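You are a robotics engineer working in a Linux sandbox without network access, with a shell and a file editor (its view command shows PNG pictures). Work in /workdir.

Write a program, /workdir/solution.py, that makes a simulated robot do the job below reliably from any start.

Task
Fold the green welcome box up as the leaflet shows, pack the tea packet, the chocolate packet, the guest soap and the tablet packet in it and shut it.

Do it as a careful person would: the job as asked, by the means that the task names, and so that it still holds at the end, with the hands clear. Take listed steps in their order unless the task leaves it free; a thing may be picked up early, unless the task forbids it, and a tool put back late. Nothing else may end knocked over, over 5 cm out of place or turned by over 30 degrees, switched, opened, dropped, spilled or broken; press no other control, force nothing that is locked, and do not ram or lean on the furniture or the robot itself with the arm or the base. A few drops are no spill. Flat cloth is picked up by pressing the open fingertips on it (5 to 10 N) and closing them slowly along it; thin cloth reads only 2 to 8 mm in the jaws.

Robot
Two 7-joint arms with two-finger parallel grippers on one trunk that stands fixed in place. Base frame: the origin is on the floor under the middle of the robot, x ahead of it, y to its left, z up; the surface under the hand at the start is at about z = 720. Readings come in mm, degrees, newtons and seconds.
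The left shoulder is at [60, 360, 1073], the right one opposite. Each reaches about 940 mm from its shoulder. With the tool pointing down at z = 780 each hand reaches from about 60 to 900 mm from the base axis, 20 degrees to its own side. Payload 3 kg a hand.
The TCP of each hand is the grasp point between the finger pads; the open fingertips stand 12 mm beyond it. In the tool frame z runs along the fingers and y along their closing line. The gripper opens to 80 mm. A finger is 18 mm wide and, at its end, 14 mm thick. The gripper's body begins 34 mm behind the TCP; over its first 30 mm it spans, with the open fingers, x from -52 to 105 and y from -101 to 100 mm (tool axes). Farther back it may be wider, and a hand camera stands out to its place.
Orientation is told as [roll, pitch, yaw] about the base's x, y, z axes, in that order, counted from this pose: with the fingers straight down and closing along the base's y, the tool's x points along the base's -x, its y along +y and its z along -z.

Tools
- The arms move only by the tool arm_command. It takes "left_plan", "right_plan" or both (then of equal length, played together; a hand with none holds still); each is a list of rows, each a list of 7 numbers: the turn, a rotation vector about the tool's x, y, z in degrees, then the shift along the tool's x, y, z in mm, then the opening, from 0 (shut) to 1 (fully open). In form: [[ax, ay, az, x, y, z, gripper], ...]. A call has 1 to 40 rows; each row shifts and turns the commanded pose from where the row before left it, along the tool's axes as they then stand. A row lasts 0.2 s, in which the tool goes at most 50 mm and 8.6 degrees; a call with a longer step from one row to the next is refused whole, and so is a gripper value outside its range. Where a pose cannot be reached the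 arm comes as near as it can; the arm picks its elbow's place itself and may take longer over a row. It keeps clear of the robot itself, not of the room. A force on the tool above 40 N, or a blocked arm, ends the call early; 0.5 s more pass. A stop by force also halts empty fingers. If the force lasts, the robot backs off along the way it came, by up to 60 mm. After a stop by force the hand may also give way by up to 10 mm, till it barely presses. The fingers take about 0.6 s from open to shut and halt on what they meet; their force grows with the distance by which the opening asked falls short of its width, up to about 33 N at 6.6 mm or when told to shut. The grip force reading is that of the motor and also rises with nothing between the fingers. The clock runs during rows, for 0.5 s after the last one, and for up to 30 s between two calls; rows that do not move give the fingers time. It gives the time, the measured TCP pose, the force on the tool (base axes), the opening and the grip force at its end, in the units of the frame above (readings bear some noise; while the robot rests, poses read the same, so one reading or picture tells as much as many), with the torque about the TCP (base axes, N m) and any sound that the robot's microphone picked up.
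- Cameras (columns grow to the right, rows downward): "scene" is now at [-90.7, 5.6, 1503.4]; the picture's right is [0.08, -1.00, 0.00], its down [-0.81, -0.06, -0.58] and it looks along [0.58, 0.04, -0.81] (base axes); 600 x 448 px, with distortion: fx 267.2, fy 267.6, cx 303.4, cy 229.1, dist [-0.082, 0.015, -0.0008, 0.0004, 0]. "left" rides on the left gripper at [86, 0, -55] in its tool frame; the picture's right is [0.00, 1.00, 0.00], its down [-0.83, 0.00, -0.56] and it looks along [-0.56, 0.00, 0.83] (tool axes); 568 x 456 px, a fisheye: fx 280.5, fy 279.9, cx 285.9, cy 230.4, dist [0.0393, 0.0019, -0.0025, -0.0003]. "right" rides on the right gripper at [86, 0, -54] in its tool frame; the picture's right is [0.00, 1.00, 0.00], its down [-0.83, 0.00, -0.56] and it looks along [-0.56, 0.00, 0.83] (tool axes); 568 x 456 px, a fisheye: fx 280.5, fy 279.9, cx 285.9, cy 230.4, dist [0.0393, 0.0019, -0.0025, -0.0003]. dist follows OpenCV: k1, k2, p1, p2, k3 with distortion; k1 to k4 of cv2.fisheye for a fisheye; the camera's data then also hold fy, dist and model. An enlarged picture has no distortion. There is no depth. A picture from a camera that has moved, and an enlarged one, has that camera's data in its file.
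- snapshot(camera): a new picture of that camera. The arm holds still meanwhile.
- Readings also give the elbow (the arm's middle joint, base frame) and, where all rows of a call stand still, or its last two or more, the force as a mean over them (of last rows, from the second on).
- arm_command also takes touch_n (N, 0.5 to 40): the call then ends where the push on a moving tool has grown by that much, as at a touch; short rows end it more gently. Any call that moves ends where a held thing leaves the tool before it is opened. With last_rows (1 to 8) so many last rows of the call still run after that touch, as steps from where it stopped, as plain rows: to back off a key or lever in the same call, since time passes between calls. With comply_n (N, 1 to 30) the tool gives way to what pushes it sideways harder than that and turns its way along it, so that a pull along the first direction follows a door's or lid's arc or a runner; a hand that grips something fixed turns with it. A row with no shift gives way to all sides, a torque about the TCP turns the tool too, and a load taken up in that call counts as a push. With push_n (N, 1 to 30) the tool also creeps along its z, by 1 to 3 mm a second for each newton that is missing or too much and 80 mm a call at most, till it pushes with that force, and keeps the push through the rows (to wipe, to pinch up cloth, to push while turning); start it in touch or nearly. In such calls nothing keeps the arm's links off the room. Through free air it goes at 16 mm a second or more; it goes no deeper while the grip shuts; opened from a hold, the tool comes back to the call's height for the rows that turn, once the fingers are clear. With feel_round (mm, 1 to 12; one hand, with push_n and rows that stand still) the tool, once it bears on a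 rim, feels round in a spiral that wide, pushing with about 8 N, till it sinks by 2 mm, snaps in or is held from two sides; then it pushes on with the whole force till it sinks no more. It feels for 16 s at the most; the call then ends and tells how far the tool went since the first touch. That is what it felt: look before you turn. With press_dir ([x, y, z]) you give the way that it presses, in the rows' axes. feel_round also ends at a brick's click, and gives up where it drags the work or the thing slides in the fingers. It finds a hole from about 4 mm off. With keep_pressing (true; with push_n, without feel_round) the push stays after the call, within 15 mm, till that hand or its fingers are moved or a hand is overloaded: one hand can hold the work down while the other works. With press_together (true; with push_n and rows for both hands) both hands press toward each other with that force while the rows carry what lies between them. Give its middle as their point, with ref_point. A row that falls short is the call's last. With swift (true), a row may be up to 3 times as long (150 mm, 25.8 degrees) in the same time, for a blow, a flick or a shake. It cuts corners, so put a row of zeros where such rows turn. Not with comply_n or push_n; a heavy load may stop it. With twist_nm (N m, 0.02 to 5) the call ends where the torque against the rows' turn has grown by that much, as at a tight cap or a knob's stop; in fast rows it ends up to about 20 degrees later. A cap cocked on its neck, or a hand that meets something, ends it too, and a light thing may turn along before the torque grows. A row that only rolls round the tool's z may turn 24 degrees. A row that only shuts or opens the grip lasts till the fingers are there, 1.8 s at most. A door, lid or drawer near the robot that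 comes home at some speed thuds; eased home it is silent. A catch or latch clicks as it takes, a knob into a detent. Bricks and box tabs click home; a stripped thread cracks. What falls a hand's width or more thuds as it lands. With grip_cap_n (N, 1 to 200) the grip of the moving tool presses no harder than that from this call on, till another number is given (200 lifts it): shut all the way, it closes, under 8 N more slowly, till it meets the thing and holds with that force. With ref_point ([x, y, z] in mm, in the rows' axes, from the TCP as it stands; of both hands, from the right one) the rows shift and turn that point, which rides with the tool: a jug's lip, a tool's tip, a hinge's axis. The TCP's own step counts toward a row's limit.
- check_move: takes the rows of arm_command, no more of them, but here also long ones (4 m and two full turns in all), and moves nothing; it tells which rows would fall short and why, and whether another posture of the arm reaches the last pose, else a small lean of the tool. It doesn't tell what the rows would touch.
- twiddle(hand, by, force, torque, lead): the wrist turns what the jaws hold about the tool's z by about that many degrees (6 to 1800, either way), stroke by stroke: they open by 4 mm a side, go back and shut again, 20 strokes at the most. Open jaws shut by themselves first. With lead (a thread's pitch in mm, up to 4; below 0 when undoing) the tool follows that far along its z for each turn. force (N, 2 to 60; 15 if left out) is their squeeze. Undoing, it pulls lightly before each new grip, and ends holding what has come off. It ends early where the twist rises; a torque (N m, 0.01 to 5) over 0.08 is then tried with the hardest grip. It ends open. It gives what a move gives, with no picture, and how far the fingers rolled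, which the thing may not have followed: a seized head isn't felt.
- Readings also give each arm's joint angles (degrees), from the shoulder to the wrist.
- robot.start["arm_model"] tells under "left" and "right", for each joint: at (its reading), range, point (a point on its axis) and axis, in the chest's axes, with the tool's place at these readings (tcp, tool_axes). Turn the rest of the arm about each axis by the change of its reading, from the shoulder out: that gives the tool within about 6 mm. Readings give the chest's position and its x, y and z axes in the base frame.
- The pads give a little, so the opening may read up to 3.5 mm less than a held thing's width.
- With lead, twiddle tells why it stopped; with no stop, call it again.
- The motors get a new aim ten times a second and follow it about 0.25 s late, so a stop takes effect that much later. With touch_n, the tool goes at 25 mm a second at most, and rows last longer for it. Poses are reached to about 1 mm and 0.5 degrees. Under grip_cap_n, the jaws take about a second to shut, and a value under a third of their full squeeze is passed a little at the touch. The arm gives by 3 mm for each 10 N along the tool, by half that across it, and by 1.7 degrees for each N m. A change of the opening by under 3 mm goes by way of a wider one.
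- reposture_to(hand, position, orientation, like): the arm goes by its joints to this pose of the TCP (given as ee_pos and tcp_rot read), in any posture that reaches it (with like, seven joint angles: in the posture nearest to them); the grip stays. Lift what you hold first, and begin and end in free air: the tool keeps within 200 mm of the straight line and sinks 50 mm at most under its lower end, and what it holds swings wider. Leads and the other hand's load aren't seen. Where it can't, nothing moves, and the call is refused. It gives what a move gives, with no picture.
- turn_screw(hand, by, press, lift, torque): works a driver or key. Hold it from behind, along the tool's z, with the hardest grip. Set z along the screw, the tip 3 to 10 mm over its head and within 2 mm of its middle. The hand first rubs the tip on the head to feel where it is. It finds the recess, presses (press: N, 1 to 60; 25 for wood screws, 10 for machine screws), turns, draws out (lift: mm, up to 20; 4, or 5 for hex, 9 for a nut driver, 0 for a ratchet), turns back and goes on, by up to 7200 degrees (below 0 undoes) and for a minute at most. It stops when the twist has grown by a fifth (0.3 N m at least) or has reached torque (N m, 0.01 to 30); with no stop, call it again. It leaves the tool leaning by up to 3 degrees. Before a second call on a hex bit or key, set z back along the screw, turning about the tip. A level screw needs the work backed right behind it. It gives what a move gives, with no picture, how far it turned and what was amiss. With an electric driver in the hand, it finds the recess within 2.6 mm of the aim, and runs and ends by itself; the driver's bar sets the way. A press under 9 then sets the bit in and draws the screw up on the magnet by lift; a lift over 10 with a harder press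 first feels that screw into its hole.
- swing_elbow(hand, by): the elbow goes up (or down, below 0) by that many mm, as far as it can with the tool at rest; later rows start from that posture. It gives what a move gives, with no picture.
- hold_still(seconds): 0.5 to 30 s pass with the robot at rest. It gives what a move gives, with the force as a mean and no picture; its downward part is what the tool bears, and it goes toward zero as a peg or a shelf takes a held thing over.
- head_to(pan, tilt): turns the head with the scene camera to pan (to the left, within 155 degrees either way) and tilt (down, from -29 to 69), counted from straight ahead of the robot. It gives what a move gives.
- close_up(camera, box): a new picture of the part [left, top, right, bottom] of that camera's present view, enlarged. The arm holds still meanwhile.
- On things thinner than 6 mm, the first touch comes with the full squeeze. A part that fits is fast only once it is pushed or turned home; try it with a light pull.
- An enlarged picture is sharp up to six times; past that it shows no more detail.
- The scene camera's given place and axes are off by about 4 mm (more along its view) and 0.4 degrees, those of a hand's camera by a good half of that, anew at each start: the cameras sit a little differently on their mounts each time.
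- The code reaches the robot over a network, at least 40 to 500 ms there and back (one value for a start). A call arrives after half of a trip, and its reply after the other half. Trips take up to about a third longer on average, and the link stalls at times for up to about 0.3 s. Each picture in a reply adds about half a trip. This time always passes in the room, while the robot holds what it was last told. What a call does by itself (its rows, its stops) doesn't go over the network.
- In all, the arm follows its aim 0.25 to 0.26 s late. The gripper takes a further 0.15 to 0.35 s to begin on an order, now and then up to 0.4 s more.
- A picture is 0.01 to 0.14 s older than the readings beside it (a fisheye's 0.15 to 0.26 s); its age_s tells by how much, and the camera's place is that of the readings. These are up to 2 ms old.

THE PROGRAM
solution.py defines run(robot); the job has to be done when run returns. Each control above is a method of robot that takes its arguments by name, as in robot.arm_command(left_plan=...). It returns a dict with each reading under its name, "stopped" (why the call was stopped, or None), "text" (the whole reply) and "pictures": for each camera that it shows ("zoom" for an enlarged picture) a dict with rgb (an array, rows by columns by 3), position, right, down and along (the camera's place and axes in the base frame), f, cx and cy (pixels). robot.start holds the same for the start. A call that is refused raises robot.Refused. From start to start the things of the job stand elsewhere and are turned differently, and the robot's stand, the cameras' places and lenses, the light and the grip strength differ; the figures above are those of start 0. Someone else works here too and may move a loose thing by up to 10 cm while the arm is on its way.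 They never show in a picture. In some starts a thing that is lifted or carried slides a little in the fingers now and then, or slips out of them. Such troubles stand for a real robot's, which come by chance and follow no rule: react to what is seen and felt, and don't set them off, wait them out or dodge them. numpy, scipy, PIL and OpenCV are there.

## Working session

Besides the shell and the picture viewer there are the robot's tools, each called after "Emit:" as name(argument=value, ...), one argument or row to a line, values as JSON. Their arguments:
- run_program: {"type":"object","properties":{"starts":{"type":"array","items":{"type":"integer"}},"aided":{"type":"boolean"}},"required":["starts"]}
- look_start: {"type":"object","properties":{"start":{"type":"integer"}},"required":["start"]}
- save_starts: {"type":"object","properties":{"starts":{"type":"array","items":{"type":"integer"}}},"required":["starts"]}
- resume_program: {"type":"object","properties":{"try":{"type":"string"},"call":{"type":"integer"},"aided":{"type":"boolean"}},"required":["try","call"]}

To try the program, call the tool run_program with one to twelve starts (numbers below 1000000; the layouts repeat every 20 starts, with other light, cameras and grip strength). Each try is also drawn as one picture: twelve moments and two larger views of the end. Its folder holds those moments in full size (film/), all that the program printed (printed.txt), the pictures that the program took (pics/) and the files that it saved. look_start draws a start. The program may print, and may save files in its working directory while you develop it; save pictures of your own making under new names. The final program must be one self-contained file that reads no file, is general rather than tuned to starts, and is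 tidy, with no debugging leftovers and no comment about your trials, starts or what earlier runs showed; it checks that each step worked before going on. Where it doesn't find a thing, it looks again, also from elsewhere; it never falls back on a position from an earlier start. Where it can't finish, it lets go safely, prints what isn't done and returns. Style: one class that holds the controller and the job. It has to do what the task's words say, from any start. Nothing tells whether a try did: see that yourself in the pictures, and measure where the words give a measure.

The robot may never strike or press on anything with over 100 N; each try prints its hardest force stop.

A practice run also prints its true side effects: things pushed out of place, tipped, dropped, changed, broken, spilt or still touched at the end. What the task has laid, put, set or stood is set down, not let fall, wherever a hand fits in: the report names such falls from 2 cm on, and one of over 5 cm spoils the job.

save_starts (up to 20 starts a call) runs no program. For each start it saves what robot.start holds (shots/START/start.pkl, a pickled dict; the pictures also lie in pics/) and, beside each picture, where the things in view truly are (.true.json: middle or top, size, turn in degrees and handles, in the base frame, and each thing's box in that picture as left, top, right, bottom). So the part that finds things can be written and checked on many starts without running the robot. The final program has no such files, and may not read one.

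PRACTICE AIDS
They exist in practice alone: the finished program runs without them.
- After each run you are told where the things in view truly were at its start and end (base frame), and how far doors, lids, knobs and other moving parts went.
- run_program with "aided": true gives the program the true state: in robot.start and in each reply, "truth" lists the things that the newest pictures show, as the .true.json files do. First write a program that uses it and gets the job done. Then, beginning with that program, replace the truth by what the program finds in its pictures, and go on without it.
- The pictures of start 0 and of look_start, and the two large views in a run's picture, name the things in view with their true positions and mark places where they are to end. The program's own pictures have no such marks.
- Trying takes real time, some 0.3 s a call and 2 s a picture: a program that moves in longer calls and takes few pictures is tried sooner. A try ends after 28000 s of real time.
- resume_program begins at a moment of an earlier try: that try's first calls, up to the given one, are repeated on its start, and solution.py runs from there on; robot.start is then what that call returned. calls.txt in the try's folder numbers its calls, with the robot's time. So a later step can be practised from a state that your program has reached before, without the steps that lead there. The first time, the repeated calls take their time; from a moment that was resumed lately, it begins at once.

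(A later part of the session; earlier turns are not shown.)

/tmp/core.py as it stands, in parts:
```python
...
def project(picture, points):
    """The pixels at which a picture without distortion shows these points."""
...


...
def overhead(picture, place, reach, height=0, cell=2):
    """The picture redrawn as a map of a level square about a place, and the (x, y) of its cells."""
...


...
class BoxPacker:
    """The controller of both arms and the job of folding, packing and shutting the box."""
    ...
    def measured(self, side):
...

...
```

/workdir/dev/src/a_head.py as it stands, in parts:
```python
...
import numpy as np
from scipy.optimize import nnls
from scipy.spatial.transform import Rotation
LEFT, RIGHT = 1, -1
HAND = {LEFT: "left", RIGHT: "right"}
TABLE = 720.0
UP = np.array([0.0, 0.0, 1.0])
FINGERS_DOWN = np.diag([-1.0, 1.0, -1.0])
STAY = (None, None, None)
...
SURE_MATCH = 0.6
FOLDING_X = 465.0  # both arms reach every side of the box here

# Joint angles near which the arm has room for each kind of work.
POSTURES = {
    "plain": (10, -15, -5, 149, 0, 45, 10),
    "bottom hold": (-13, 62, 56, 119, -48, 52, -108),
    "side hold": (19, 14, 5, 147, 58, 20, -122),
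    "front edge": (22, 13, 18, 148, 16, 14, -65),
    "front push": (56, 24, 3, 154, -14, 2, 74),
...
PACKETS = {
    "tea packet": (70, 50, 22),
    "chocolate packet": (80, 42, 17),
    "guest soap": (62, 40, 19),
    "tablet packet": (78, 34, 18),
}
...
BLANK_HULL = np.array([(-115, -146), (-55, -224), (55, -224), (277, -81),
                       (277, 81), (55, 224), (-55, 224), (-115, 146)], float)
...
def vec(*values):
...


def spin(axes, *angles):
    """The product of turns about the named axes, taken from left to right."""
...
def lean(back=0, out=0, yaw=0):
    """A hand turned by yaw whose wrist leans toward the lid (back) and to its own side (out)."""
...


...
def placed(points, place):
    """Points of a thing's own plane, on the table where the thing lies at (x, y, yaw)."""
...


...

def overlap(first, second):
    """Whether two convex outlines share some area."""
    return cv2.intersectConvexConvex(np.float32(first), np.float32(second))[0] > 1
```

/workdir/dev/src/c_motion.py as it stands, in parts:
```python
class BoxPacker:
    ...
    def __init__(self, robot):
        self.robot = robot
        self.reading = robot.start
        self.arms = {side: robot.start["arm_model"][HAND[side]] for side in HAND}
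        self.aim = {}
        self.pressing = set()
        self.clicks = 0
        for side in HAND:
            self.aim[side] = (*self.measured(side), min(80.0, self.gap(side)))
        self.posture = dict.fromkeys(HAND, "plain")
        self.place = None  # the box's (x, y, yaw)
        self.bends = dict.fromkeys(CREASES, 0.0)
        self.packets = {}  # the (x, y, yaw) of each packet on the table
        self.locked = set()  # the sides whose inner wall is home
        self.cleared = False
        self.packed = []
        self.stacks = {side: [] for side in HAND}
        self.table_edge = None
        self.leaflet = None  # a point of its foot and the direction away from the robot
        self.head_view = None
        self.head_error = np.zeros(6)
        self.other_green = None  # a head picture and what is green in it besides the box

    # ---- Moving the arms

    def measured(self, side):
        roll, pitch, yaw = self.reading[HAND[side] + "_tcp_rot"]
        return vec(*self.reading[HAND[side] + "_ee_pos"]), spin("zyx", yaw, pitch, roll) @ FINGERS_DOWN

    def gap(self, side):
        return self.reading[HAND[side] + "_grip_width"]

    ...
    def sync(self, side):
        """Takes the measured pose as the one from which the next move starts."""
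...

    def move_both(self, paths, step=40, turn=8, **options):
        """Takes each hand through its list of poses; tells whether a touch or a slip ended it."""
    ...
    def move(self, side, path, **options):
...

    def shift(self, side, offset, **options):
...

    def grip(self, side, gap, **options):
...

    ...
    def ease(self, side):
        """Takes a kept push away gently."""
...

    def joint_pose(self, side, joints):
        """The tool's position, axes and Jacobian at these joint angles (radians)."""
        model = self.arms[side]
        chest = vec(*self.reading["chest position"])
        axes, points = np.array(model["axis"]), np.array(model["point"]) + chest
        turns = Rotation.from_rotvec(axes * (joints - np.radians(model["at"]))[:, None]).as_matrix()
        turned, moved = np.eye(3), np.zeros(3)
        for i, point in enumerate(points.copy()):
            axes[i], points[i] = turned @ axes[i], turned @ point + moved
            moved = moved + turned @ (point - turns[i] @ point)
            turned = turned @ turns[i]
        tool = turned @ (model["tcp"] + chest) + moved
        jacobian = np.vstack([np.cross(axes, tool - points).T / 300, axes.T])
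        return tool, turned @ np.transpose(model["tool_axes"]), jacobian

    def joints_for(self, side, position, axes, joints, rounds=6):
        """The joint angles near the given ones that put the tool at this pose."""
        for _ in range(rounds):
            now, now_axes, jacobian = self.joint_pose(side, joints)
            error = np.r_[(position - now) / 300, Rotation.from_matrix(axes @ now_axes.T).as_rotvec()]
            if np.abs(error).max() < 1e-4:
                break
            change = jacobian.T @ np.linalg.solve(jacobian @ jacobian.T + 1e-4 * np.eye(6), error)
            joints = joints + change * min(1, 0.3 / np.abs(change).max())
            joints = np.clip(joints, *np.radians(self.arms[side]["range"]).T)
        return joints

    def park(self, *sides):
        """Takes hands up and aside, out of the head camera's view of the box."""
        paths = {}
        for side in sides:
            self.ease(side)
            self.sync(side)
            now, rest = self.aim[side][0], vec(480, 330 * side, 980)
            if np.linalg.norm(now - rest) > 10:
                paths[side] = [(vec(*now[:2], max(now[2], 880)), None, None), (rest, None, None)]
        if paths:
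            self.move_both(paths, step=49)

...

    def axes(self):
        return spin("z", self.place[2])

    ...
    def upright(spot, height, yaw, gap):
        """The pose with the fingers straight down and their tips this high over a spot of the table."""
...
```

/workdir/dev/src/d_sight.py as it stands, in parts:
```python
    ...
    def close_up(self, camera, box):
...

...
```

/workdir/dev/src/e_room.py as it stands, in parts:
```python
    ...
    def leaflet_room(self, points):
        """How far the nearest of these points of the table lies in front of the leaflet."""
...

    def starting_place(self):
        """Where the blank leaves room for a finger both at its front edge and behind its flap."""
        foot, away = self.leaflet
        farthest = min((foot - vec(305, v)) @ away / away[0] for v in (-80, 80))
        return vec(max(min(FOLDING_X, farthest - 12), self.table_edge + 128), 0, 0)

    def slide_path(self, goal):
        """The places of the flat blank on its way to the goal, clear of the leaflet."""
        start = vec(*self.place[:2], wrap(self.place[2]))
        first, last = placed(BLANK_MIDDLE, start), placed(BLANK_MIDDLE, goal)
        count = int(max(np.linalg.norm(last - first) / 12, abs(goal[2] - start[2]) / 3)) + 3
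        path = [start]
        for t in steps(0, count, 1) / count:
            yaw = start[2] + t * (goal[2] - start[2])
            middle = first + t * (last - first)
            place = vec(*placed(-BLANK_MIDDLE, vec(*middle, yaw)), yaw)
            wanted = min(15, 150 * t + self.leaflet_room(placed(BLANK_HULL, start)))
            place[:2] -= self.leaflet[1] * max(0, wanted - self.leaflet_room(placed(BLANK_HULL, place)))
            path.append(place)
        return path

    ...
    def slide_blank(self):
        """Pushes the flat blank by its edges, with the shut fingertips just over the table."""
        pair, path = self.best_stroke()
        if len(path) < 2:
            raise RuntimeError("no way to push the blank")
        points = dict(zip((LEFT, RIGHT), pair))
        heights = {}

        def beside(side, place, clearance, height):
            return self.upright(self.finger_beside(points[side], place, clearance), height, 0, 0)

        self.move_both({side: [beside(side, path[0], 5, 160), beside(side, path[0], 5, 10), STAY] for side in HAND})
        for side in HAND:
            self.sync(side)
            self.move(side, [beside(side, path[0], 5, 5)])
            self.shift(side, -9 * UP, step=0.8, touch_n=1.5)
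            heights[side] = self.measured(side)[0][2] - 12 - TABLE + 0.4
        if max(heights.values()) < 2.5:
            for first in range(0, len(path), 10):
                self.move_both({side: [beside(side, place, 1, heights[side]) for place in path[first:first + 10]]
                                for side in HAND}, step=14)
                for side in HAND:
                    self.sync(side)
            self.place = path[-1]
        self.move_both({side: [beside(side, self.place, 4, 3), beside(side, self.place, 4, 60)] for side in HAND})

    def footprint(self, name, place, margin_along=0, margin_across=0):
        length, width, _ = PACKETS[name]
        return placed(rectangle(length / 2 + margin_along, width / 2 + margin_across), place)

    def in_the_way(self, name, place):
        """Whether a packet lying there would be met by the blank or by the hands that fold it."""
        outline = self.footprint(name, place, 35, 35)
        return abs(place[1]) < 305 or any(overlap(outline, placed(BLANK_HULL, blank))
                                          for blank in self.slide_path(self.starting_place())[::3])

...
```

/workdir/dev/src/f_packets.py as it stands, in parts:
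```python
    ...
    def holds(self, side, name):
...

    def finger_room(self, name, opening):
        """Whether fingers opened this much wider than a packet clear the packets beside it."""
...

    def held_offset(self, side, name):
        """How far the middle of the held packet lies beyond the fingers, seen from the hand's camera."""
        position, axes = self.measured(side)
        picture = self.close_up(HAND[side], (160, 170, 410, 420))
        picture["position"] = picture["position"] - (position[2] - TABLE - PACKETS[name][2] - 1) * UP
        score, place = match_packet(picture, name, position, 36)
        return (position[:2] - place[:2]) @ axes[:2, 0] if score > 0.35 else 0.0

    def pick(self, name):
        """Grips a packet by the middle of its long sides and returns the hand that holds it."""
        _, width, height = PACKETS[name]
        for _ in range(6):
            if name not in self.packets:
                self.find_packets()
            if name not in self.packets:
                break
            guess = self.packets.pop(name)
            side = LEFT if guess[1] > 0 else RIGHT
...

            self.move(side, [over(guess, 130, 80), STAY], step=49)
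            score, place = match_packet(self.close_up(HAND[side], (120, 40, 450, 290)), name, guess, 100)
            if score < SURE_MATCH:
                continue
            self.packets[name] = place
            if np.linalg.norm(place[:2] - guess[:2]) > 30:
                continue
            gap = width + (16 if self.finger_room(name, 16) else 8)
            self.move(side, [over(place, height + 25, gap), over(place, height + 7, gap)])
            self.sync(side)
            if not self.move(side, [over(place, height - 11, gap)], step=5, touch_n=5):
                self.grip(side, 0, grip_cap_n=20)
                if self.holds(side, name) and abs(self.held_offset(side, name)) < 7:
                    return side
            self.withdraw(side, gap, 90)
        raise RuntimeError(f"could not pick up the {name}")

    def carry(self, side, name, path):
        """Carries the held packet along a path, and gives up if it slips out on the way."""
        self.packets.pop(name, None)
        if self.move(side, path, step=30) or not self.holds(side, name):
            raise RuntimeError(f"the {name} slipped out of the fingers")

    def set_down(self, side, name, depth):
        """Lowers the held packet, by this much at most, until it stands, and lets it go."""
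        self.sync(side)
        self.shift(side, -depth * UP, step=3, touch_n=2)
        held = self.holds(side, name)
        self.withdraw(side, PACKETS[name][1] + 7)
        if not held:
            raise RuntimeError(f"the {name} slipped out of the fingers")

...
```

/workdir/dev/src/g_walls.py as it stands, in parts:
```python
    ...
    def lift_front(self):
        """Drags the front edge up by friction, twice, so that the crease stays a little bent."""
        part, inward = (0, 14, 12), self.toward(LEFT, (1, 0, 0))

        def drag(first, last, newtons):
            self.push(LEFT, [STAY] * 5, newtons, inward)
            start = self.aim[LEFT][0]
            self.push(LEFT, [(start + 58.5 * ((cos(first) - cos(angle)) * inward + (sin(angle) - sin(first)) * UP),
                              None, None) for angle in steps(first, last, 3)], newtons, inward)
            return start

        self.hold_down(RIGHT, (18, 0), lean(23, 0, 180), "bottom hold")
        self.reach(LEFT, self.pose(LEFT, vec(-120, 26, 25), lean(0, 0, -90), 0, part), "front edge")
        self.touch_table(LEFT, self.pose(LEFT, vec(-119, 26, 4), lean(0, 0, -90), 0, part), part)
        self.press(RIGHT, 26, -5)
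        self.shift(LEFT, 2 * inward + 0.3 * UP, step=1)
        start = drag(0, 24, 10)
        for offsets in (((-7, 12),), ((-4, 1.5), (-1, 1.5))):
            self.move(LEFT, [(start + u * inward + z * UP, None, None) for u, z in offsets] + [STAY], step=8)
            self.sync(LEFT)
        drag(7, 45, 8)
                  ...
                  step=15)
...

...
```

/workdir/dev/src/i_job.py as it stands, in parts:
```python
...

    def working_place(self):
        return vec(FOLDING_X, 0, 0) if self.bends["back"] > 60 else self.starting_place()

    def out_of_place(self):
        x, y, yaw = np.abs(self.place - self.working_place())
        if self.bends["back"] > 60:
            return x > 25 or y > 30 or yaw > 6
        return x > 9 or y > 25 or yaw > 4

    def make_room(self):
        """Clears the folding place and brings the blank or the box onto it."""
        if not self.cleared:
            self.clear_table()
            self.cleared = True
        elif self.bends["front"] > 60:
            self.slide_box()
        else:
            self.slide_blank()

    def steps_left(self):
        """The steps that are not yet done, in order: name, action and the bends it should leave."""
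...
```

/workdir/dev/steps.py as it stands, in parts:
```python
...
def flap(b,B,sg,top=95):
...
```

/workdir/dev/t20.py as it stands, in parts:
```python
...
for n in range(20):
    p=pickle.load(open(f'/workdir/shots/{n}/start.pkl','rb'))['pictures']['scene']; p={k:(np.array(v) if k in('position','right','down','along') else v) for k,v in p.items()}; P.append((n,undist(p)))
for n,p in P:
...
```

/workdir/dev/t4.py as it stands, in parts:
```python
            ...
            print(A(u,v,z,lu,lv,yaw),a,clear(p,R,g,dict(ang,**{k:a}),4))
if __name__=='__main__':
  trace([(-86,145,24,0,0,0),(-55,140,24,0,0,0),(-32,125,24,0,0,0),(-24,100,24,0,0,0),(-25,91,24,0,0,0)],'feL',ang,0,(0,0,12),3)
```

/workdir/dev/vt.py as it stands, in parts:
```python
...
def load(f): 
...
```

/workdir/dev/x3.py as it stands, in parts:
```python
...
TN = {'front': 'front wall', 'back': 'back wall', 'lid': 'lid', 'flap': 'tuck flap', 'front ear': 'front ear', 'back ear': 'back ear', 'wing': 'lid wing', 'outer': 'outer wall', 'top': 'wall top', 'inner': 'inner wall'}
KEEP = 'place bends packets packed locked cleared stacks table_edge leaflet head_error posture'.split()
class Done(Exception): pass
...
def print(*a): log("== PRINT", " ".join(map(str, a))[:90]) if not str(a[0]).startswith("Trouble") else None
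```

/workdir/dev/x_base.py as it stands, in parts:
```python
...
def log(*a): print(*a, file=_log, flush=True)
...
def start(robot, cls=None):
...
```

View /workdir/all.png

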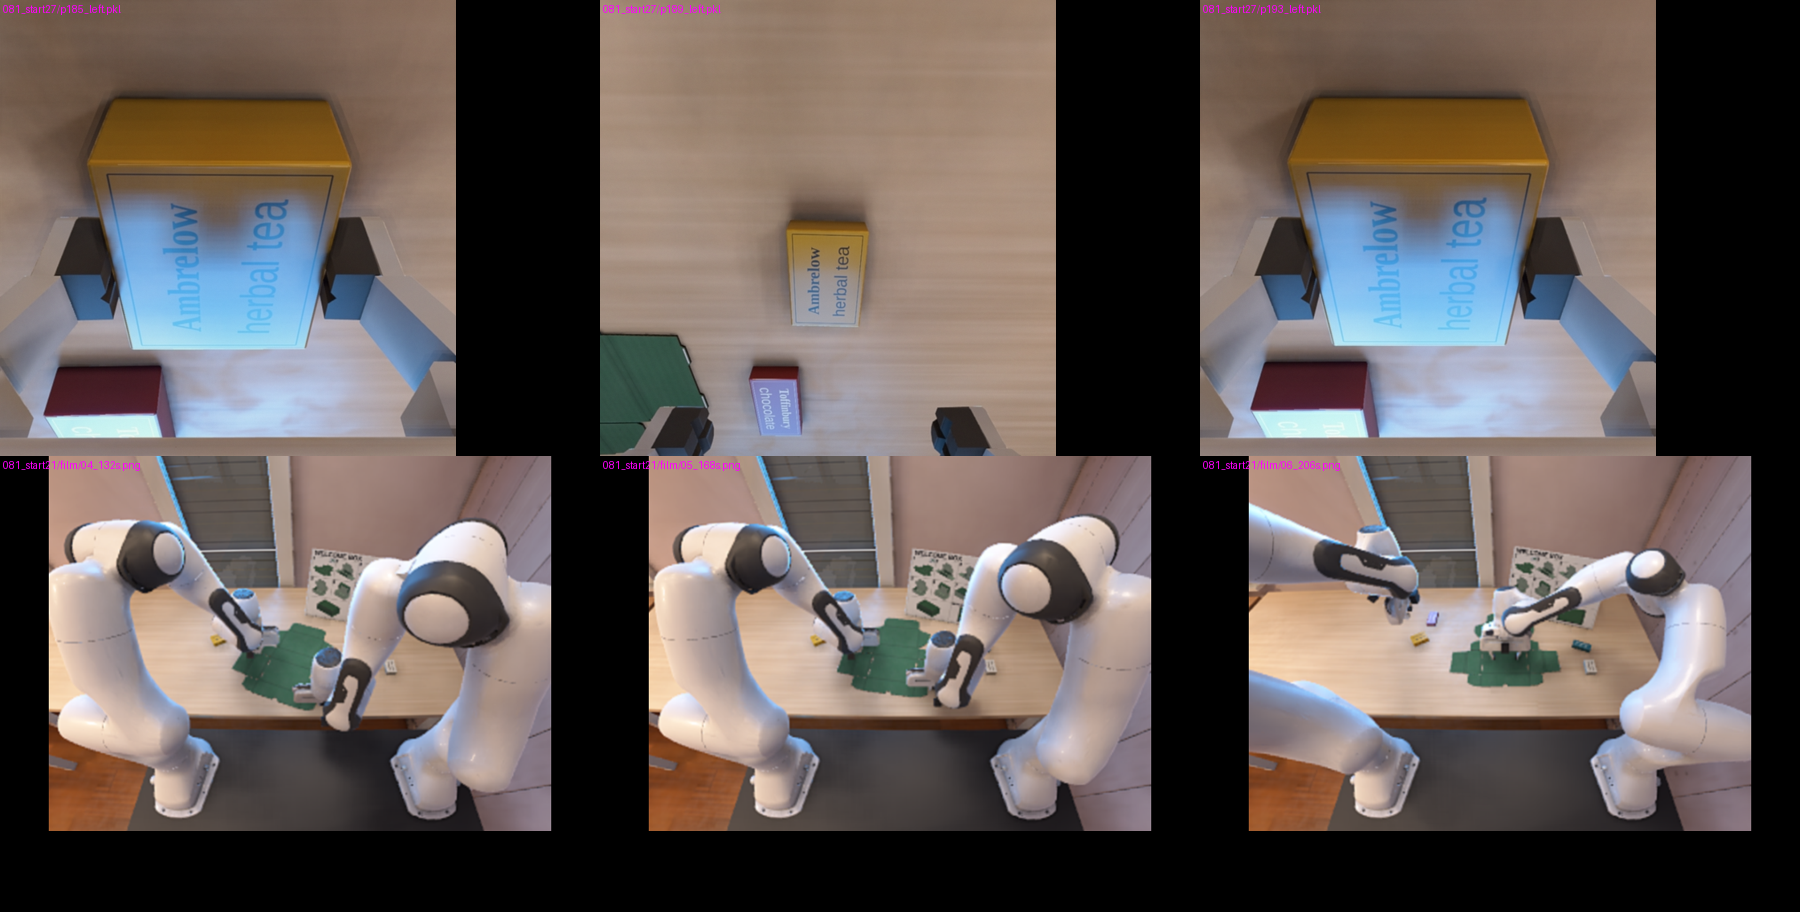

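```bash
cd /workdir/dev; grep -h "offset" ../runs/081_*/log.txt | grep -v close_up | tr '\n' ';' | cut -c1-1500; echo; cat > t21.py <<'E'
from vt import *
ims=[]
for f in sorted(glob.glob('/workdir/runs/081_*/p*_[lr]*.pkl')):
    p=load(f)
    if 'held' not in p['who']: continue
    ims.append(cv2.resize(p['rgb'],(300,300)))
print(len(ims))
o=np.zeros((1200,1800,3),np.uint8)
for i,m in enumerate(ims[:24]): o[i//6*300:i//6*300+300,i%6*300:i%6*300+300]=m
Image.fromarray(o).save('/workdir/all.png')
E
python3 t21.py
```

```text
     offset 0.0 ('true 2.2', 0, True);     offset -1.4 ('true 2.0', 0, True);     offset 0.0 ('true 4.6', 0, True);     offset 1.9 ('true -0.9', 0, True);     offset -2.0 ('true -1.5', 0, True);     offset 2.1 ('true 1.9', 0, True);     offset -2.0 ('true 4.7', 0, True);     offset -9.5 ('true 5.4', 0, True);     offset -11.7 ('true 4.1', 0, True);     offset -10.2 ('true 4.8', 0, True);     offset -9.5 ('true 5.7', 0, True);     offset -9.5 ('true 5.5', 0, True);     offset -2.0 ('true 5.8', 0, True);     offset -23.5 ('true 0.7', 0, True);     offset -18.7 ('true 0.8', 0, True);     offset -19.9 ('true 0.5', 0, True);     offset -21.6 ('true 0.3', 0, True);     offset -18.6 ('true 1.3', 0, True);     offset -21.0 ('true 1.3', 0, True);     offset -21.8 ('true -1.2', 0, True);     offset -22.1 ('true 1.5', 0, True);     offset -22.2 ('true 0.3', 0, True);     offset -22.3 ('true 0.4', 0, True);     offset 4.1 ('true 0.1', 0, True);     offset -0.0 ('true 3.2', 0, True);

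25
```

View /workdir/all.png

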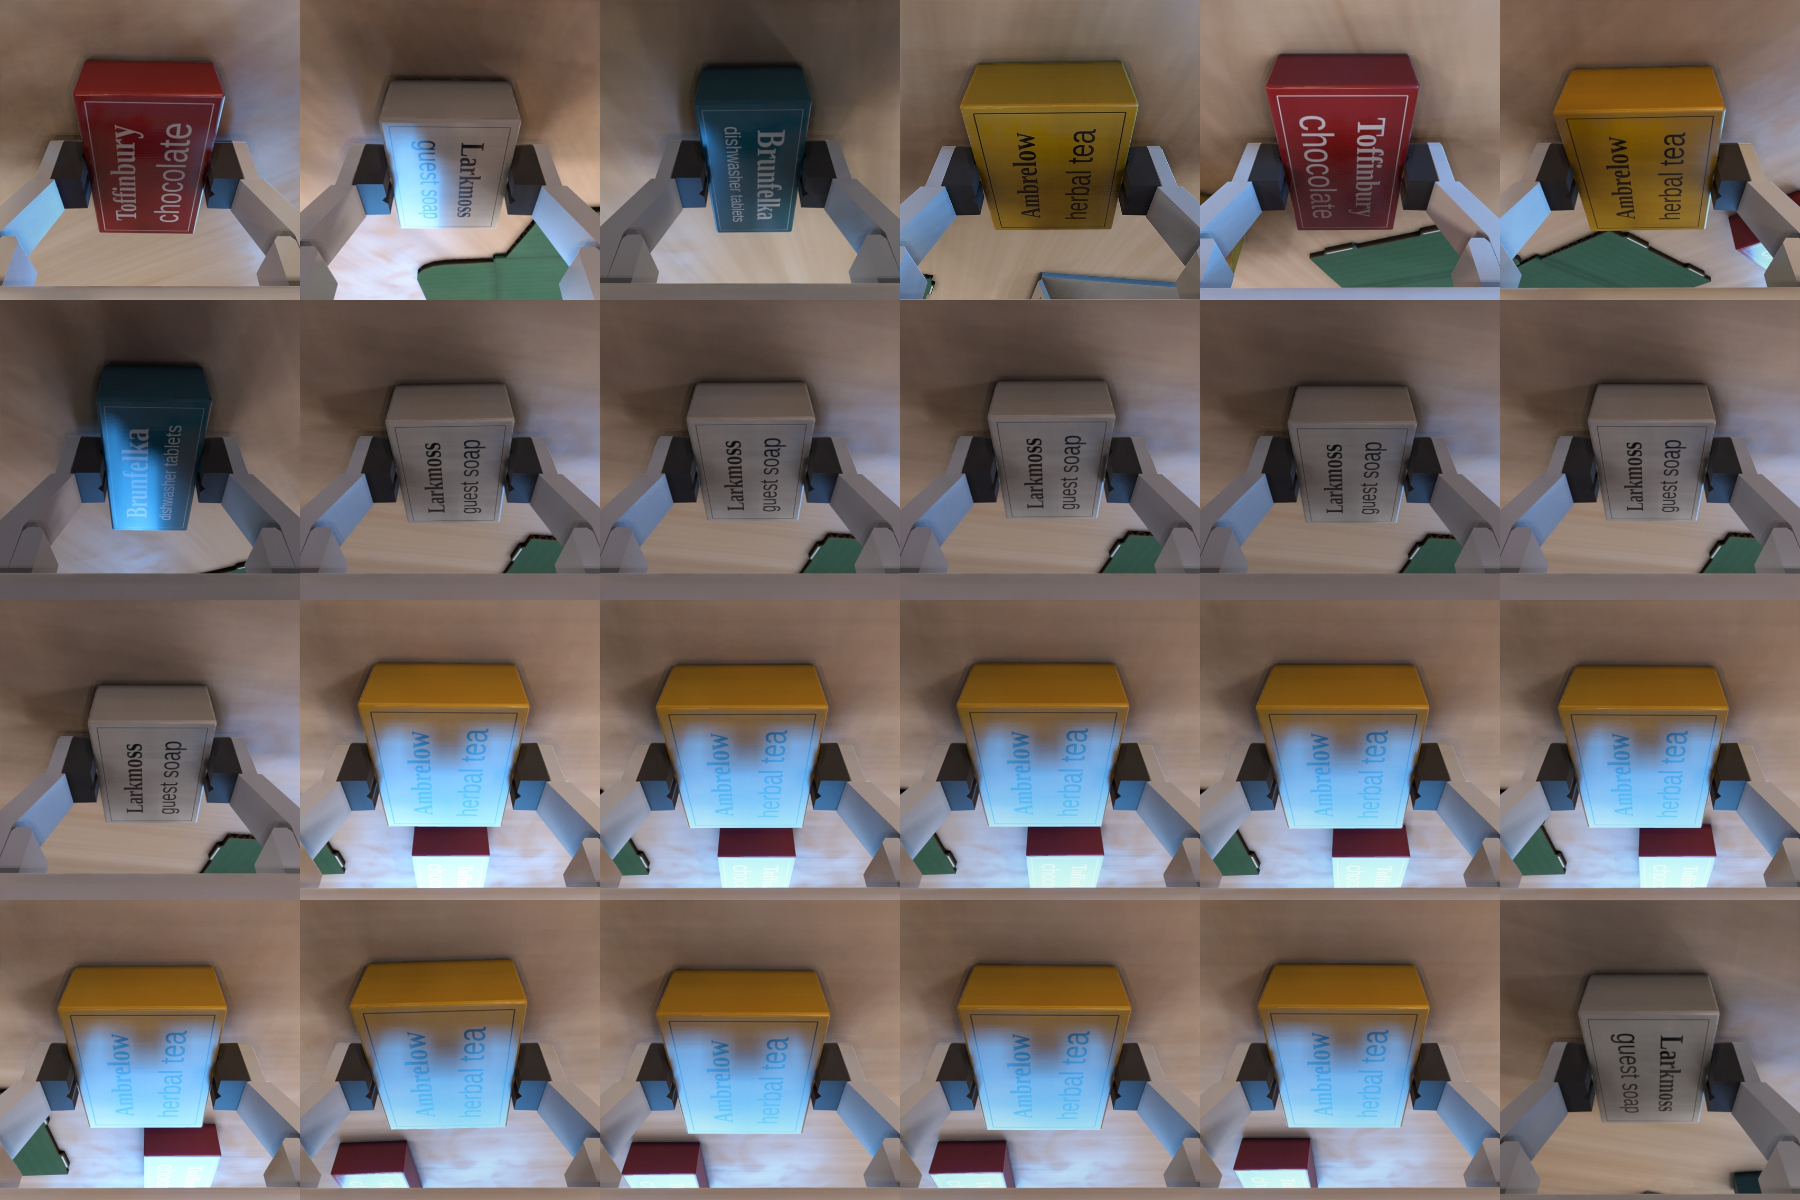

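```bash
cd /workdir/dev; python3 - <<'E'
s=open('src/f_packets.py').read()
a=s.index("    def held_offset"); b=s.index("    def pick")
s=s[:a]+'''    def held_offset(self, side, name):
        """How far the middle of the held packet lies beyond the fingers, by its edges in the hand's camera."""
        length, _, height = PACKETS[name]
        position, axes = self.measured(side)
        picture = self.close_up(HAND[side], (160, 130, 410, 420))
        middle = int(project(picture, position)[0])
        colours = cv2.GaussianBlur(np.log(np.float32(picture["rgb"][:, middle - 40:middle + 40]) + 20), (0, 0), 2)
        edges = np.linalg.norm(np.median(np.gradient(colours, axis=0), axis=1), axis=1)
        edges = np.minimum(maximum_filter1d(edges, 15), 0.03) + 0.002
        offsets = np.arange(-30, 31)
        score = 1
        for end, depth, weight in ((1, 1 + height, 1), (1, 1, 0.5), (-1, 1, 1)):
            points = position + np.outer(end * length / 2 - offsets, axes[:, 0]) + depth * axes[:, 2]
            score *= np.interp(project(picture, points)[:, 1], np.arange(len(edges)), edges) ** weight
        return offsets[np.argmax(np.convolve(score, np.ones(3), "same") * (1 - np.abs(offsets) / 80))]

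'''+s[b:]
open('src/f_packets.py','w').write(s)
s=open('src/a_head.py').read()
s=s.replace("from scipy.optimize","from scipy.ndimage import maximum_filter1d\nfrom scipy.optimize")
open('src/a_head.py','w').write(s)
E
cat > t21.py <<'E'
from vt import *
for f in sorted(glob.glob('/workdir/runs/'+sys.argv[1]+'*/p*_[lr]*.pkl')):
    p=load(f)
    if 'held' not in p['who']: continue
    b=BoxPacker.__new__(BoxPacker); b.reading=p['reading']; side=LEFT if p['cam']=='left' else RIGHT; b.close_up=lambda *a:p
    P,R=b.measured(side); t=min((t for t in p['truth'] if t['name'] in PACKETS),key=lambda t:np.linalg.norm(t['centre']-P))
    print(t['name'][:3],b.held_offset(side,t['name']),'%.1f'%((P[:2]-t['centre'][:2])@R[:2,0]),end='; ')
E
python3 t21.py 081
```

```text
cho 0 2.2; gue 4 2.0; tab 1 4.6; tea 0 -0.9; cho 0 -1.5; tea 1 1.9; tab 0 4.7; gue 0 5.4; gue -1 4.1; gue -2 4.8; gue 1 5.7; gue 0 5.5; gue 0 5.8; tea 0 0.7; tea 0 0.8; tea 0 0.5; tea 0 0.3; tea 0 1.3; tea 0 1.3; tea 0 -1.2; tea 2 1.5; tea 0 0.3; tea 0 0.4; gue 0 0.1; tab 3 3.2; 
```

```bash
cd /workdir/dev; sed -i "s/    print(t\['name'\]\[:3\].*/    q=dict(p['reading']); r=[]\n    for d in (-20,-10,10,20):\n        b.reading=dict(q); b.reading[p['cam']+'_ee_pos']=P+d*R[:,0]; r.append(int(b.held_offset(side,t['name'])-d))\n    print(t['name'][:3],r,end='; ')/" t21.py; python3 t21.py 081; echo; python3 -c "
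import pickle,numpy as np
s=pickle.load(open('/workdir/shots/0/start.pkl','rb'))
for h in ('left','right'): print(np.array(s['arm_model'][h]['point'])+s['chest position'], s[h+'_elbow'], s['arm_model'][h]['range'])"; grep -n "lift_edge\|def fold_back" -A3 steps.py | head -60
```

```text
cho [2, 2, 0, 0]; gue [5, 5, 4, 4]; tab [1, 1, 1, 1]; tea [3, 3, 0, 0]; cho [18, 0, -2, -2]; tea [4, 4, 1, 1]; tab [36, 0, 0, 0]; gue [0, 0, 0, 0]; gue [-1, -1, -1, -1]; gue [-2, -2, -2, -2]; gue [1, 1, 1, 1]; gue [0, 0, 0, 0]; gue [0, 0, 0, 0]; tea [2, 2, -1, -1]; tea [3, 3, 0, 0]; tea [2, 2, -1, -1]; tea [3, 3, 0, 0]; tea [3, 3, 0, 0]; tea [3, 3, 0, 0]; tea [1, 1, -1, -1]; tea [5, 5, 2, 2]; tea [3, 3, 0, 0]; tea [2, 2, 0, 0]; gue [1, 1, -2, -2]; tab [4, 4, 3, 3]; 
[[  60.1  360.  1073. ]
 [  60.1  360.  1073. ]
 [ -33.6  376.7 1374.3]
 [  40.9  351.  1398.9]
 [ 393.5  240.8 1265.6]
 [ 393.5  240.8 1265.6]
 [ 477.8  215.6 1158.6]] [43.2, 351.6, 1399.0] [[-164.0, 164.0], [-99.0, 99.0], [-164.0, 164.0], [6.0, 174.0], [-164.0, 164.0], [-33.0, 179.0], [-209.0, 119.0]]
[[  60.1 -360.  1073. ]
 [  60.1 -360.  1073. ]
 [  75.3 -357.4 1388.6]
 [ 155.1 -336.9 1384.6]
 [ 487.9 -250.6 1194.7]
 [ 487.9 -250.6 1194.7]
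 [ 573.1 -228.4 1087.7]] [159.0, -336.6, 1385.3] [[-164.0, 164.0], [-99.0, 99.0], [-164.0, 164.0], [6.0, 174.0], [-164.0, 164.0], [-33.0, 179.0], [-209.0, 119.0]]
```

```bash
cd /workdir/dev; python3 - <<'E'
s=open('src/c_motion.py').read()
a=s.index("    def park"); b=s.index("    def axes(self)")
s=s[:a]+'''    def reposture(self, side, position, axes, joints):
        angles = Rotation.from_matrix(axes @ FINGERS_DOWN).as_euler("xyz", degrees=True)
        self.reading = self.robot.reposture_to(hand=HAND[side], position=position.tolist(),
                                               orientation=angles.tolist(), like=np.degrees(joints).tolist())
        self.sync(side)
        self.staging[side] = position
        if self.reading["stopped"]:
            raise RuntimeError(self.reading["stopped"])

    def park(self, *sides):
        """Takes hands up and aside, out of the head camera's view of the box."""
        paths = {}
        for side in sides:
            self.ease(side)
            self.sync(side)
            now = self.aim[side][0]
            if np.linalg.norm(now - self.staging[side]) > 10:
                paths[side] = [(vec(*now[:2], max(now[2], 880)), None, None), (self.staging[side], None, None)]
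        if paths:
            self.move_both(paths, step=49)
        for side in sides:
            if np.linalg.norm(self.staging[side] - REST[side]) > 1:
                self.reposture(side, REST[side], FINGERS_DOWN, np.radians(POSTURES["plain"]))

    def reach(self, side, pose, posture):
        """Changes the arm's posture high up and aside, then comes down to a pose from above."""
        self.park(side)
        position, axes, gap = pose
        above = vec(*position[:2], max(position[2], 880))
        joints = self.joints_for(side, position, axes, np.radians(POSTURES[posture]), rounds=40)
        for point in np.linspace(position, above, 16):
            joints = self.joints_for(side, point, axes, joints)
        for point in np.linspace(above, REST[side], 40):
            staging = vec(*point[:2], max(point[2], REST[side][2]))
            joints = self.joints_for(side, staging, axes, joints)
            if self.joint_pose(side, joints)[3][1] < ELBOW_LIMIT:
                break
        self.posture[side], self.arrival_gap[side] = posture, gap
        self.reposture(side, staging, axes, joints)
        self.move(side, [(above, axes, gap), pose], step=49)

    def straighten(self, side):
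        """Brings an arm back to its plain posture, fingers down."""
        if self.posture[side] != "plain":
            self.reach(side, (REST[side], FINGERS_DOWN, 80), "plain")

    def withdraw(self, side, gap=None, distance=70):
        """Opens the fingers to a gap, if one is given, and draws the hand back along them."""
        self.ease(side)
        if gap is not None:
            self.grip(side, gap, grip_cap_n=200)
        self.sync(side)
        self.shift(side, -distance * self.aim[side][1][:, 2], step=15)

    def let_go(self):
        """Sets down what is carried and gets both hands off whatever they touch."""
        for side in sorted(HAND, key=lambda side: side in self.pressing):
            for _ in range(3):
                try:
                    self.sync(side)
                    height = self.aim[side][0][2] - TABLE
                    if self.carried == side and self.gap(side) > 20:
                        self.shift(side, (14 - height) * UP, step=4, touch_n=2)
                    if height < 240:
                        self.withdraw(side, self.arrival_gap[side])
                    self.park(side)
                    break
                except (RuntimeError, self.robot.Refused):
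                    self.pressing.discard(side)
        self.carried = None

'''+s[b:]
s=s.replace('''        self.posture = dict.fromkeys(HAND, "plain")
''','''        self.posture = dict.fromkeys(HAND, "plain")
        self.staging = dict(REST)  # where each arm took its posture
        self.arrival_gap = dict.fromkeys(HAND, 80.0)
        self.carried = None  # the side whose hand holds a packet
''')
s=s.replace('''"""The tool's position, axes and Jacobian at these joint angles (radians)."""''','''"""The tool's position, axes and Jacobian, and the elbow, at these joint angles (radians)."""''')
s=s.replace('''model["tool_axes"]), jacobian\n''','''model["tool_axes"]), jacobian, points[3]\n''').replace("now, now_axes, jacobian = self","now, now_axes, jacobian, _ = self")
open('src/c_motion.py','w').write(s)
s=open('src/a_head.py').read()
s=s.replace('''FOLDING_X = 465.0  # both arms reach every side of the box here
''','''FOLDING_X = 465.0  # both arms reach every side of the box here
REST = {side: np.array([480.0, 330.0 * side, 980.0]) for side in HAND}
ELBOW_LIMIT = -440.0  # there is a wall on the robot's right
''')
s=s.replace("def overlap(first, second):\n    \"\"\"Whether two convex outlines share some area.\"\"\"\n    return cv2.intersectConvexConvex(np.float32(first), np.float32(second))[0] > 1\n","def overlap(first, second):\n    \"\"\"Whether two convex outlines share some area.\"\"\"\n    return cv2.intersectConvexConvex(np.float32(first), np.float32(second))[0] > 1\n\n")
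open('src/a_head.py','w').write(s)

s=open('src/e_room.py').read()
a=s.index("    def starting_place"); b=s.index("    def slide_path")
s=s[:a]+'''    def flap_limit(self):
        """How far ahead the box may lie if a hand is to reach behind its flat flap."""
        foot, away = self.leaflet
        return min(420, *((foot - vec(325, v)) @ away / away[0] for v in (-120, 80)))

    def starting_place(self):
        """Where the blank leaves room for a finger at its front edge, and behind its flap if it can."""
        return vec(max(self.flap_limit() - 12, self.table_edge + 138), 0, 0)

'''+s[b:]
a=s.index("        self.move_both({side: [beside(side, path[0], 5, 160)"); b=s.index("    def footprint")
s=s[:a]+'''        for side in HAND:
            self.straighten(side)
            self.arrival_gap[side] = 0
        self.move_both({side: [beside(side, path[0], 6, 160), beside(side, path[0], 6, 14), STAY] for side in HAND})
        for side in HAND:
            self.sync(side)
            self.move(side, [beside(side, path[0], 6, 5)], step=5)
            self.shift(side, -9 * UP, step=0.8, touch_n=1.5)
            heights[side] = self.measured(side)[0][2] - 12 - TABLE + 1
        if max(heights.values()) < 3:
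            for first in range(0, len(path), 4):
                self.move_both({side: [beside(side, place, 2.5, heights[side]) for place in path[first:first + 4]]
                                for side in HAND}, step=7)
                self.place = path[first:first + 4][-1]
                for side in HAND:
                    self.sync(side)
        self.move_both({side: [beside(side, self.place, 5, 4), beside(side, self.place, 5, 60)] for side in HAND})

'''+s[b:]
s=s.replace("outline = self.footprint(name, place, 35, 35)","outline = self.footprint(name, place, 20, 20)")
open('src/e_room.py','w').write(s)

s=open('src/f_packets.py').read()
s=s.replace("            gap = width + (16 if self.finger_room(name, 16) else 8)\n","            gap = self.arrival_gap[side] = width + (16 if self.finger_room(name, 16) else 8)\n")
s=s.replace("        self.packets.pop(name, None)\n        if self.move","        self.packets.pop(name, None)\n        self.carried = side\n        if self.move")
s=s.replace("        held = self.holds(side, name)\n","        held, self.carried = self.holds(side, name), None\n")
open('src/f_packets.py','w').write(s)

s=open('src/g_walls.py').read()
s=s.replace('(18, 0), lean(23, 0, 180)','(30, 0), lean(23, 0, 180)')
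open('src/g_walls.py','w').write(s)

s=open('src/i_job.py').read()
a=s.index("    def working_place"); b=s.index("    def make_room")
s=s[:a]+'''    def working_place(self):
        if self.bends["back"] > 60:
            return vec(FOLDING_X, 0, 0)
        if self.bends["front"] > 60:
            return vec(max(self.flap_limit() - 12, self.table_edge + 70), 0, 0)
        return self.starting_place()

    def out_of_place(self):
        """Whether the box lies too far from where the next step can be done."""
        x, y, yaw = self.place - self.working_place()
        if self.bends["back"] > 60:
            return abs(x) > 25 or abs(y) > 30 or abs(yaw) > 6
        if self.bends["front"] > 60:
            return not -40 < x < 12 or abs(y) > 25 or abs(yaw) > 4
        near = placed([(-128, 10), (-128, 40)], self.place)[:, 0].min()
        return (near < self.table_edge or not 365 < self.place[0] < 480 or abs(y) > 40 or abs(yaw) > 7
                or self.leaflet_room(placed(BLANK_HULL, self.place)) < 8) and self.bends["front"] < 11

'''+s[b:]
open('src/i_job.py','w').write(s)
s=open('x3.py').read()
s=s.replace("head_error posture'","head_error posture staging'")
open('x3.py','w').write(s)
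E
cat > dry.py <<'E'
from vt import *
S=pickle.load(open('/workdir/shots/0/start.pkl','rb'))
class Fake:
    Refused=ValueError
    def __init__(s): s.start=S; s.q={h:np.radians(S['arm_model'][HAND[h]]['at']) for h in HAND}; s.g={h:80 for h in HAND}; s.new()
    def new(s): s.st={'wr':999,'el':0,'m1':(99,0),'m-1':(99,0),'err':0,'fast':0,'rows':0}
    def read(s,stop=None):
        r=dict(S,stopped=stop,text='')
        for h in HAND:
            p,R,_,e=s.b.joint_pose(h,s.q[h]); n=HAND[h]
            r[n+'_ee_pos']=p; r[n+'_tcp_rot']=Rotation.from_matrix(R@FINGERS_DOWN).as_euler('xyz',degrees=True); r[n+'_grip_width']=s.g[h]
        return r
    def note(s):
        w=[]
        for h in HAND:
            p,R,J,e=s.b.joint_pose(h,s.q[h]); lim=np.array(S['arm_model'][HAND[h]]['range']); q=np.degrees(s.q[h]); m=np.minimum(q-lim[:,0],lim[:,1]-q)
            s.st['m%d'%h]=min(s.st['m%d'%h],(round(m.min()),int(m.argmin()+1))); s.st['el']=min(s.st['el'],round(e[1])); w.append(p-210*R[:,2])
        s.st['wr']=min(s.st['wr'],round(np.linalg.norm(w[0]-w[1])))
    def arm_command(s,left_plan=None,right_plan=None,touch_n=None,**k):
        pl={h:p for h,p in ((1,left_plan),(-1,right_plan)) if p}; n=len(next(iter(pl.values()))); n=max(1,int(n*0.45)) if touch_n and touch_n<4 else n
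        cur={h:s.b.joint_pose(h,s.q[h])[:2] for h in pl}
        for i in range(n):
            for h,rows in pl.items():
                r=np.array(rows[i]); assert np.linalg.norm(r[:3])<=8.6 and np.linalg.norm(r[3:6])<=50 and np.isfinite(r).all()
                p,R=cur[h]; cur[h]=p+R@r[3:6],R@Rotation.from_rotvec(r[:3],degrees=True).as_matrix(); q=s.b.joints_for(h,*cur[h],s.q[h],12)
                s.st['fast']=max(s.st['fast'],round(np.degrees(np.abs(q-s.q[h]).max()))); s.q[h]=q; s.g[h]=r[6]*80
                s.st['err']=max(s.st['err'],round(np.linalg.norm(s.b.joint_pose(h,q)[0]-cur[h][0])))
            s.note(); s.st['rows']+=1
        return s.read('touch' if touch_n and touch_n<4 else None)
    def reposture_to(s,hand,position,orientation,like):
        h=1 if hand=='left' else -1; s.q[h]=s.b.joints_for(h,np.array(position),spin('zyx',*orientation[::-1])@FINGERS_DOWN,np.radians(like),40); s.note()
        if abs(position[1])<329: print('    staging',hand,np.round(position),np.round(like))
        return s.read()
    def hold_still(s,seconds): return s.read()
if __name__=='__main__':
    f=Fake(); b=f.b=BoxPacker(f); b.place=vec(400,0,0); b.table_edge=260; b.leaflet=vec(760,-80),vec(1,0); b.cleared=True
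    b.holds=lambda *a:True; b.held_offset=lambda *a:0
    def pick(name):
        side=1 if name[0] in 'tc' and name[1]!='a' else -1; b.straighten(side); b.move(side,[b.upright((560,350*side),130,0,80),b.upright((560,350*side),10,0,80)]); return side
    b.pick=pick
    while b.steps_left():
        name,action,exp=b.steps_left()[0]; f.new(); action(); b.park(1,-1); print(name,f.st)
        b.bends.update(exp)
        if name.startswith('roll'): b.locked.add(1 if 'left' in name else -1)
E
python3 dry.py
```

```text
    staging right [432. -34. 980.] [ -39.   45.   85.  120.  -28.   76. -117.]
lift the front edge {'wr': 230, 'el': -441, 'm1': (11, 4), 'm-1': (25, 4), 'err': 0, 'fast': 9, 'rows': 112}
fold the front wall {'wr': 244, 'el': -368, 'm1': (0, 1), 'm-1': (13, 4), 'err': 60, 'fast': 22, 'rows': 84}
fold the back wall {'wr': 243, 'el': -368, 'm1': (5, 1), 'm-1': (13, 4), 'err': 0, 'fast': 13, 'rows': 141}
make room {'wr': 409, 'el': -225, 'm1': (27, 4), 'm-1': (10, 1), 'err': 0, 'fast': 12, 'rows': 41}
fold the left ears {'wr': 365, 'el': -381, 'm1': (17, 4), 'm-1': (22, 4), 'err': 0, 'fast': 15, 'rows': 106}
fold the right ears {'wr': 365, 'el': -461, 'm1': (22, 4), 'm-1': (18, 4), 'err': 0, 'fast': 15, 'rows': 106}
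raise the left wall {'wr': 214, 'el': -284, 'm1': (11, 4), 'm-1': (1, 1), 'err': 0, 'fast': 47, 'rows': 109}
raise the right wall {'wr': 214, 'el': -393, 'm1': (1, 1), 'm-1': (11, 4), 'err': 0, 'fast': 47, 'rows': 109}
roll in the right wall {'wr': 219, 'el': -401, 'm1': (8, 6), 'm-1': (12, 4), 'err': 0, 'fast': 21, 'rows': 169}
roll in the left wall {'wr': 234, 'el': -484, 'm1': (20, 4), 'm-1': (16, 4), 'err': 0, 'fast': 37, 'rows': 108}
pack the tea packet {'wr': 451, 'el': -484, 'm1': (18, 4), 'm-1': (24, 4), 'err': 0, 'fast': 7, 'rows': 46}
pack the chocolate packet {'wr': 455, 'el': -484, 'm1': (19, 4), 'm-1': (24, 4), 'err': 0, 'fast': 8, 'rows': 43}
pack the guest soap {'wr': 383, 'el': -395, 'm1': (26, 4), 'm-1': (18, 4), 'err': 0, 'fast': 7, 'rows': 45}
pack the tablet packet {'wr': 386, 'el': -438, 'm1': (26, 4), 'm-1': (19, 4), 'err': 0, 'fast': 8, 'rows': 43}
fold the flap {'wr': 404, 'el': -484, 'm1': (18, 4), 'm-1': (16, 4), 'err': 0, 'fast': 38, 'rows': 73}
fold the left wing {'wr': 378, 'el': -484, 'm1': (21, 4), 'm-1': (16, 4), 'err': 0, 'fast': 38, 'rows': 70}
fold the right wing {'wr': 275, 'el': -484, 'm1': (4, 4), 'm-1': (24, 4), 'err': 0, 'fast': 10, 'rows': 87}
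lower the lid {'wr': 541, 'el': -403, 'm1': (15, 4), 'm-1': (15, 4), 'err': 0, 'fast': 10, 'rows': 57}
shut the lid {'wr': 300, 'el': -437, 'm1': (11, 4), 'm-1': (23, 7), 'err': 0, 'fast': 16, 'rows': 90}
```

```bash
cd /workdir/dev; grep -h "ELBOW-" ../runs/081_*/log.txt | grep -i "stop\|block\|wall" | cut -c1-330 | head -5; cat > t22.py <<'E'
from vt import *
def undist(p):
    K=np.array([[p['f'],0,p['cx']],[0,p.get('fy',p['f']),p['cy']],[0,0,1]]); return dict(p,rgb=cv2.undistort(p['rgb'],K,np.array(p['dist'])))
o=np.zeros((4*301,5*301,3),np.uint8)
for n in range(20):
    p=pickle.load(open(f'/workdir/shots/{n}/start.pkl','rb'))['pictures']['scene']; p=undist({k:(np.array(v) if k in('position','right','down','along') else v) for k,v in p.items()})
    v,s=overhead(p,vec(560,-650,0),300,cell=2); v=np.ascontiguousarray(v[::-1,::-1])
    for y in (500,600,700,800): cv2.line(v,((y-350)//2,0),((y-350)//2,40),(255,0,0),1); cv2.line(v,((y-350)//2,130),((y-350)//2,150),(255,0,0),1)
    cv2.putText(v,str(n),(5,20),0,0.6,(0,0,255),2); o[n//5*301:n//5*301+301,n%5*301:n%5*301+301]=v
Image.fromarray(o).save('/workdir/all.png')
E
python3 t22.py
```

```text
150 t351.3 lift_front.reach r[ 460.2 -313.8  990.5] F[ 1.  0. -1.] g24.0 J[ -83.   38.   99.  131.  -36.   88. -157.] ELBOW-531 stopped (right hand): the arm was blocked (forearm on someth the right forearm leant on something, up to 32 N lebaea:18 leliwi:20 B(459,12,3,t0)
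153 t358.5 lift_front.reach r[ 479.9 -328.5  979.6] F[-0.  0.  0.] g24.0 J[ -82.   36.   94.  129.  -34.   84. -156.] ELBOW-528 stopped (right hand): the arm was blocked (forearm on someth the right forearm leant on something, up to 35 N lebaea:18 B(459,12,3,t0)
155 t365.5 lift_front.reach r[ 479.4 -328.4  980.4] F[-0. -0.  0.] g24.0 J[ -83.   36.   94.  130.  -32.   83. -156.] ELBOW-528 stopped (right hand): the arm was blocked (forearm on someth the right forearm leant on something, up to 48 N lebaea:18 B(459,12,3,t0)
157 t371.8 lift_front.reach r[ 479.5 -328.4  981.3] F[ 0. -1.  0.] g24.0 J[ -84.   36.   95.  130.  -31.   83. -154.] ELBOW-529 stopped (right hand): the arm was blocked (forearm on someth the right forearm leant on something, up to 49 N hardest press of base, trunk or arm so far: 42 N lebaea:18 leliwi:20 B(459,12,3,t0)
159 t377.9 lift_front.reach r[ 479.1 -328.5  982.2] F[0. 1. 1.] g24.0 J[ -84.   35.   95.  130.  -31.   82. -154.] ELBOW-529 stopped (right hand): the arm was blocked (forearm on someth the right forearm leant on something, up to 46 N hardest press of base, trunk or arm so far: 44 N lebaea:18 leliwi:20 B(459,12,3,t0)
```

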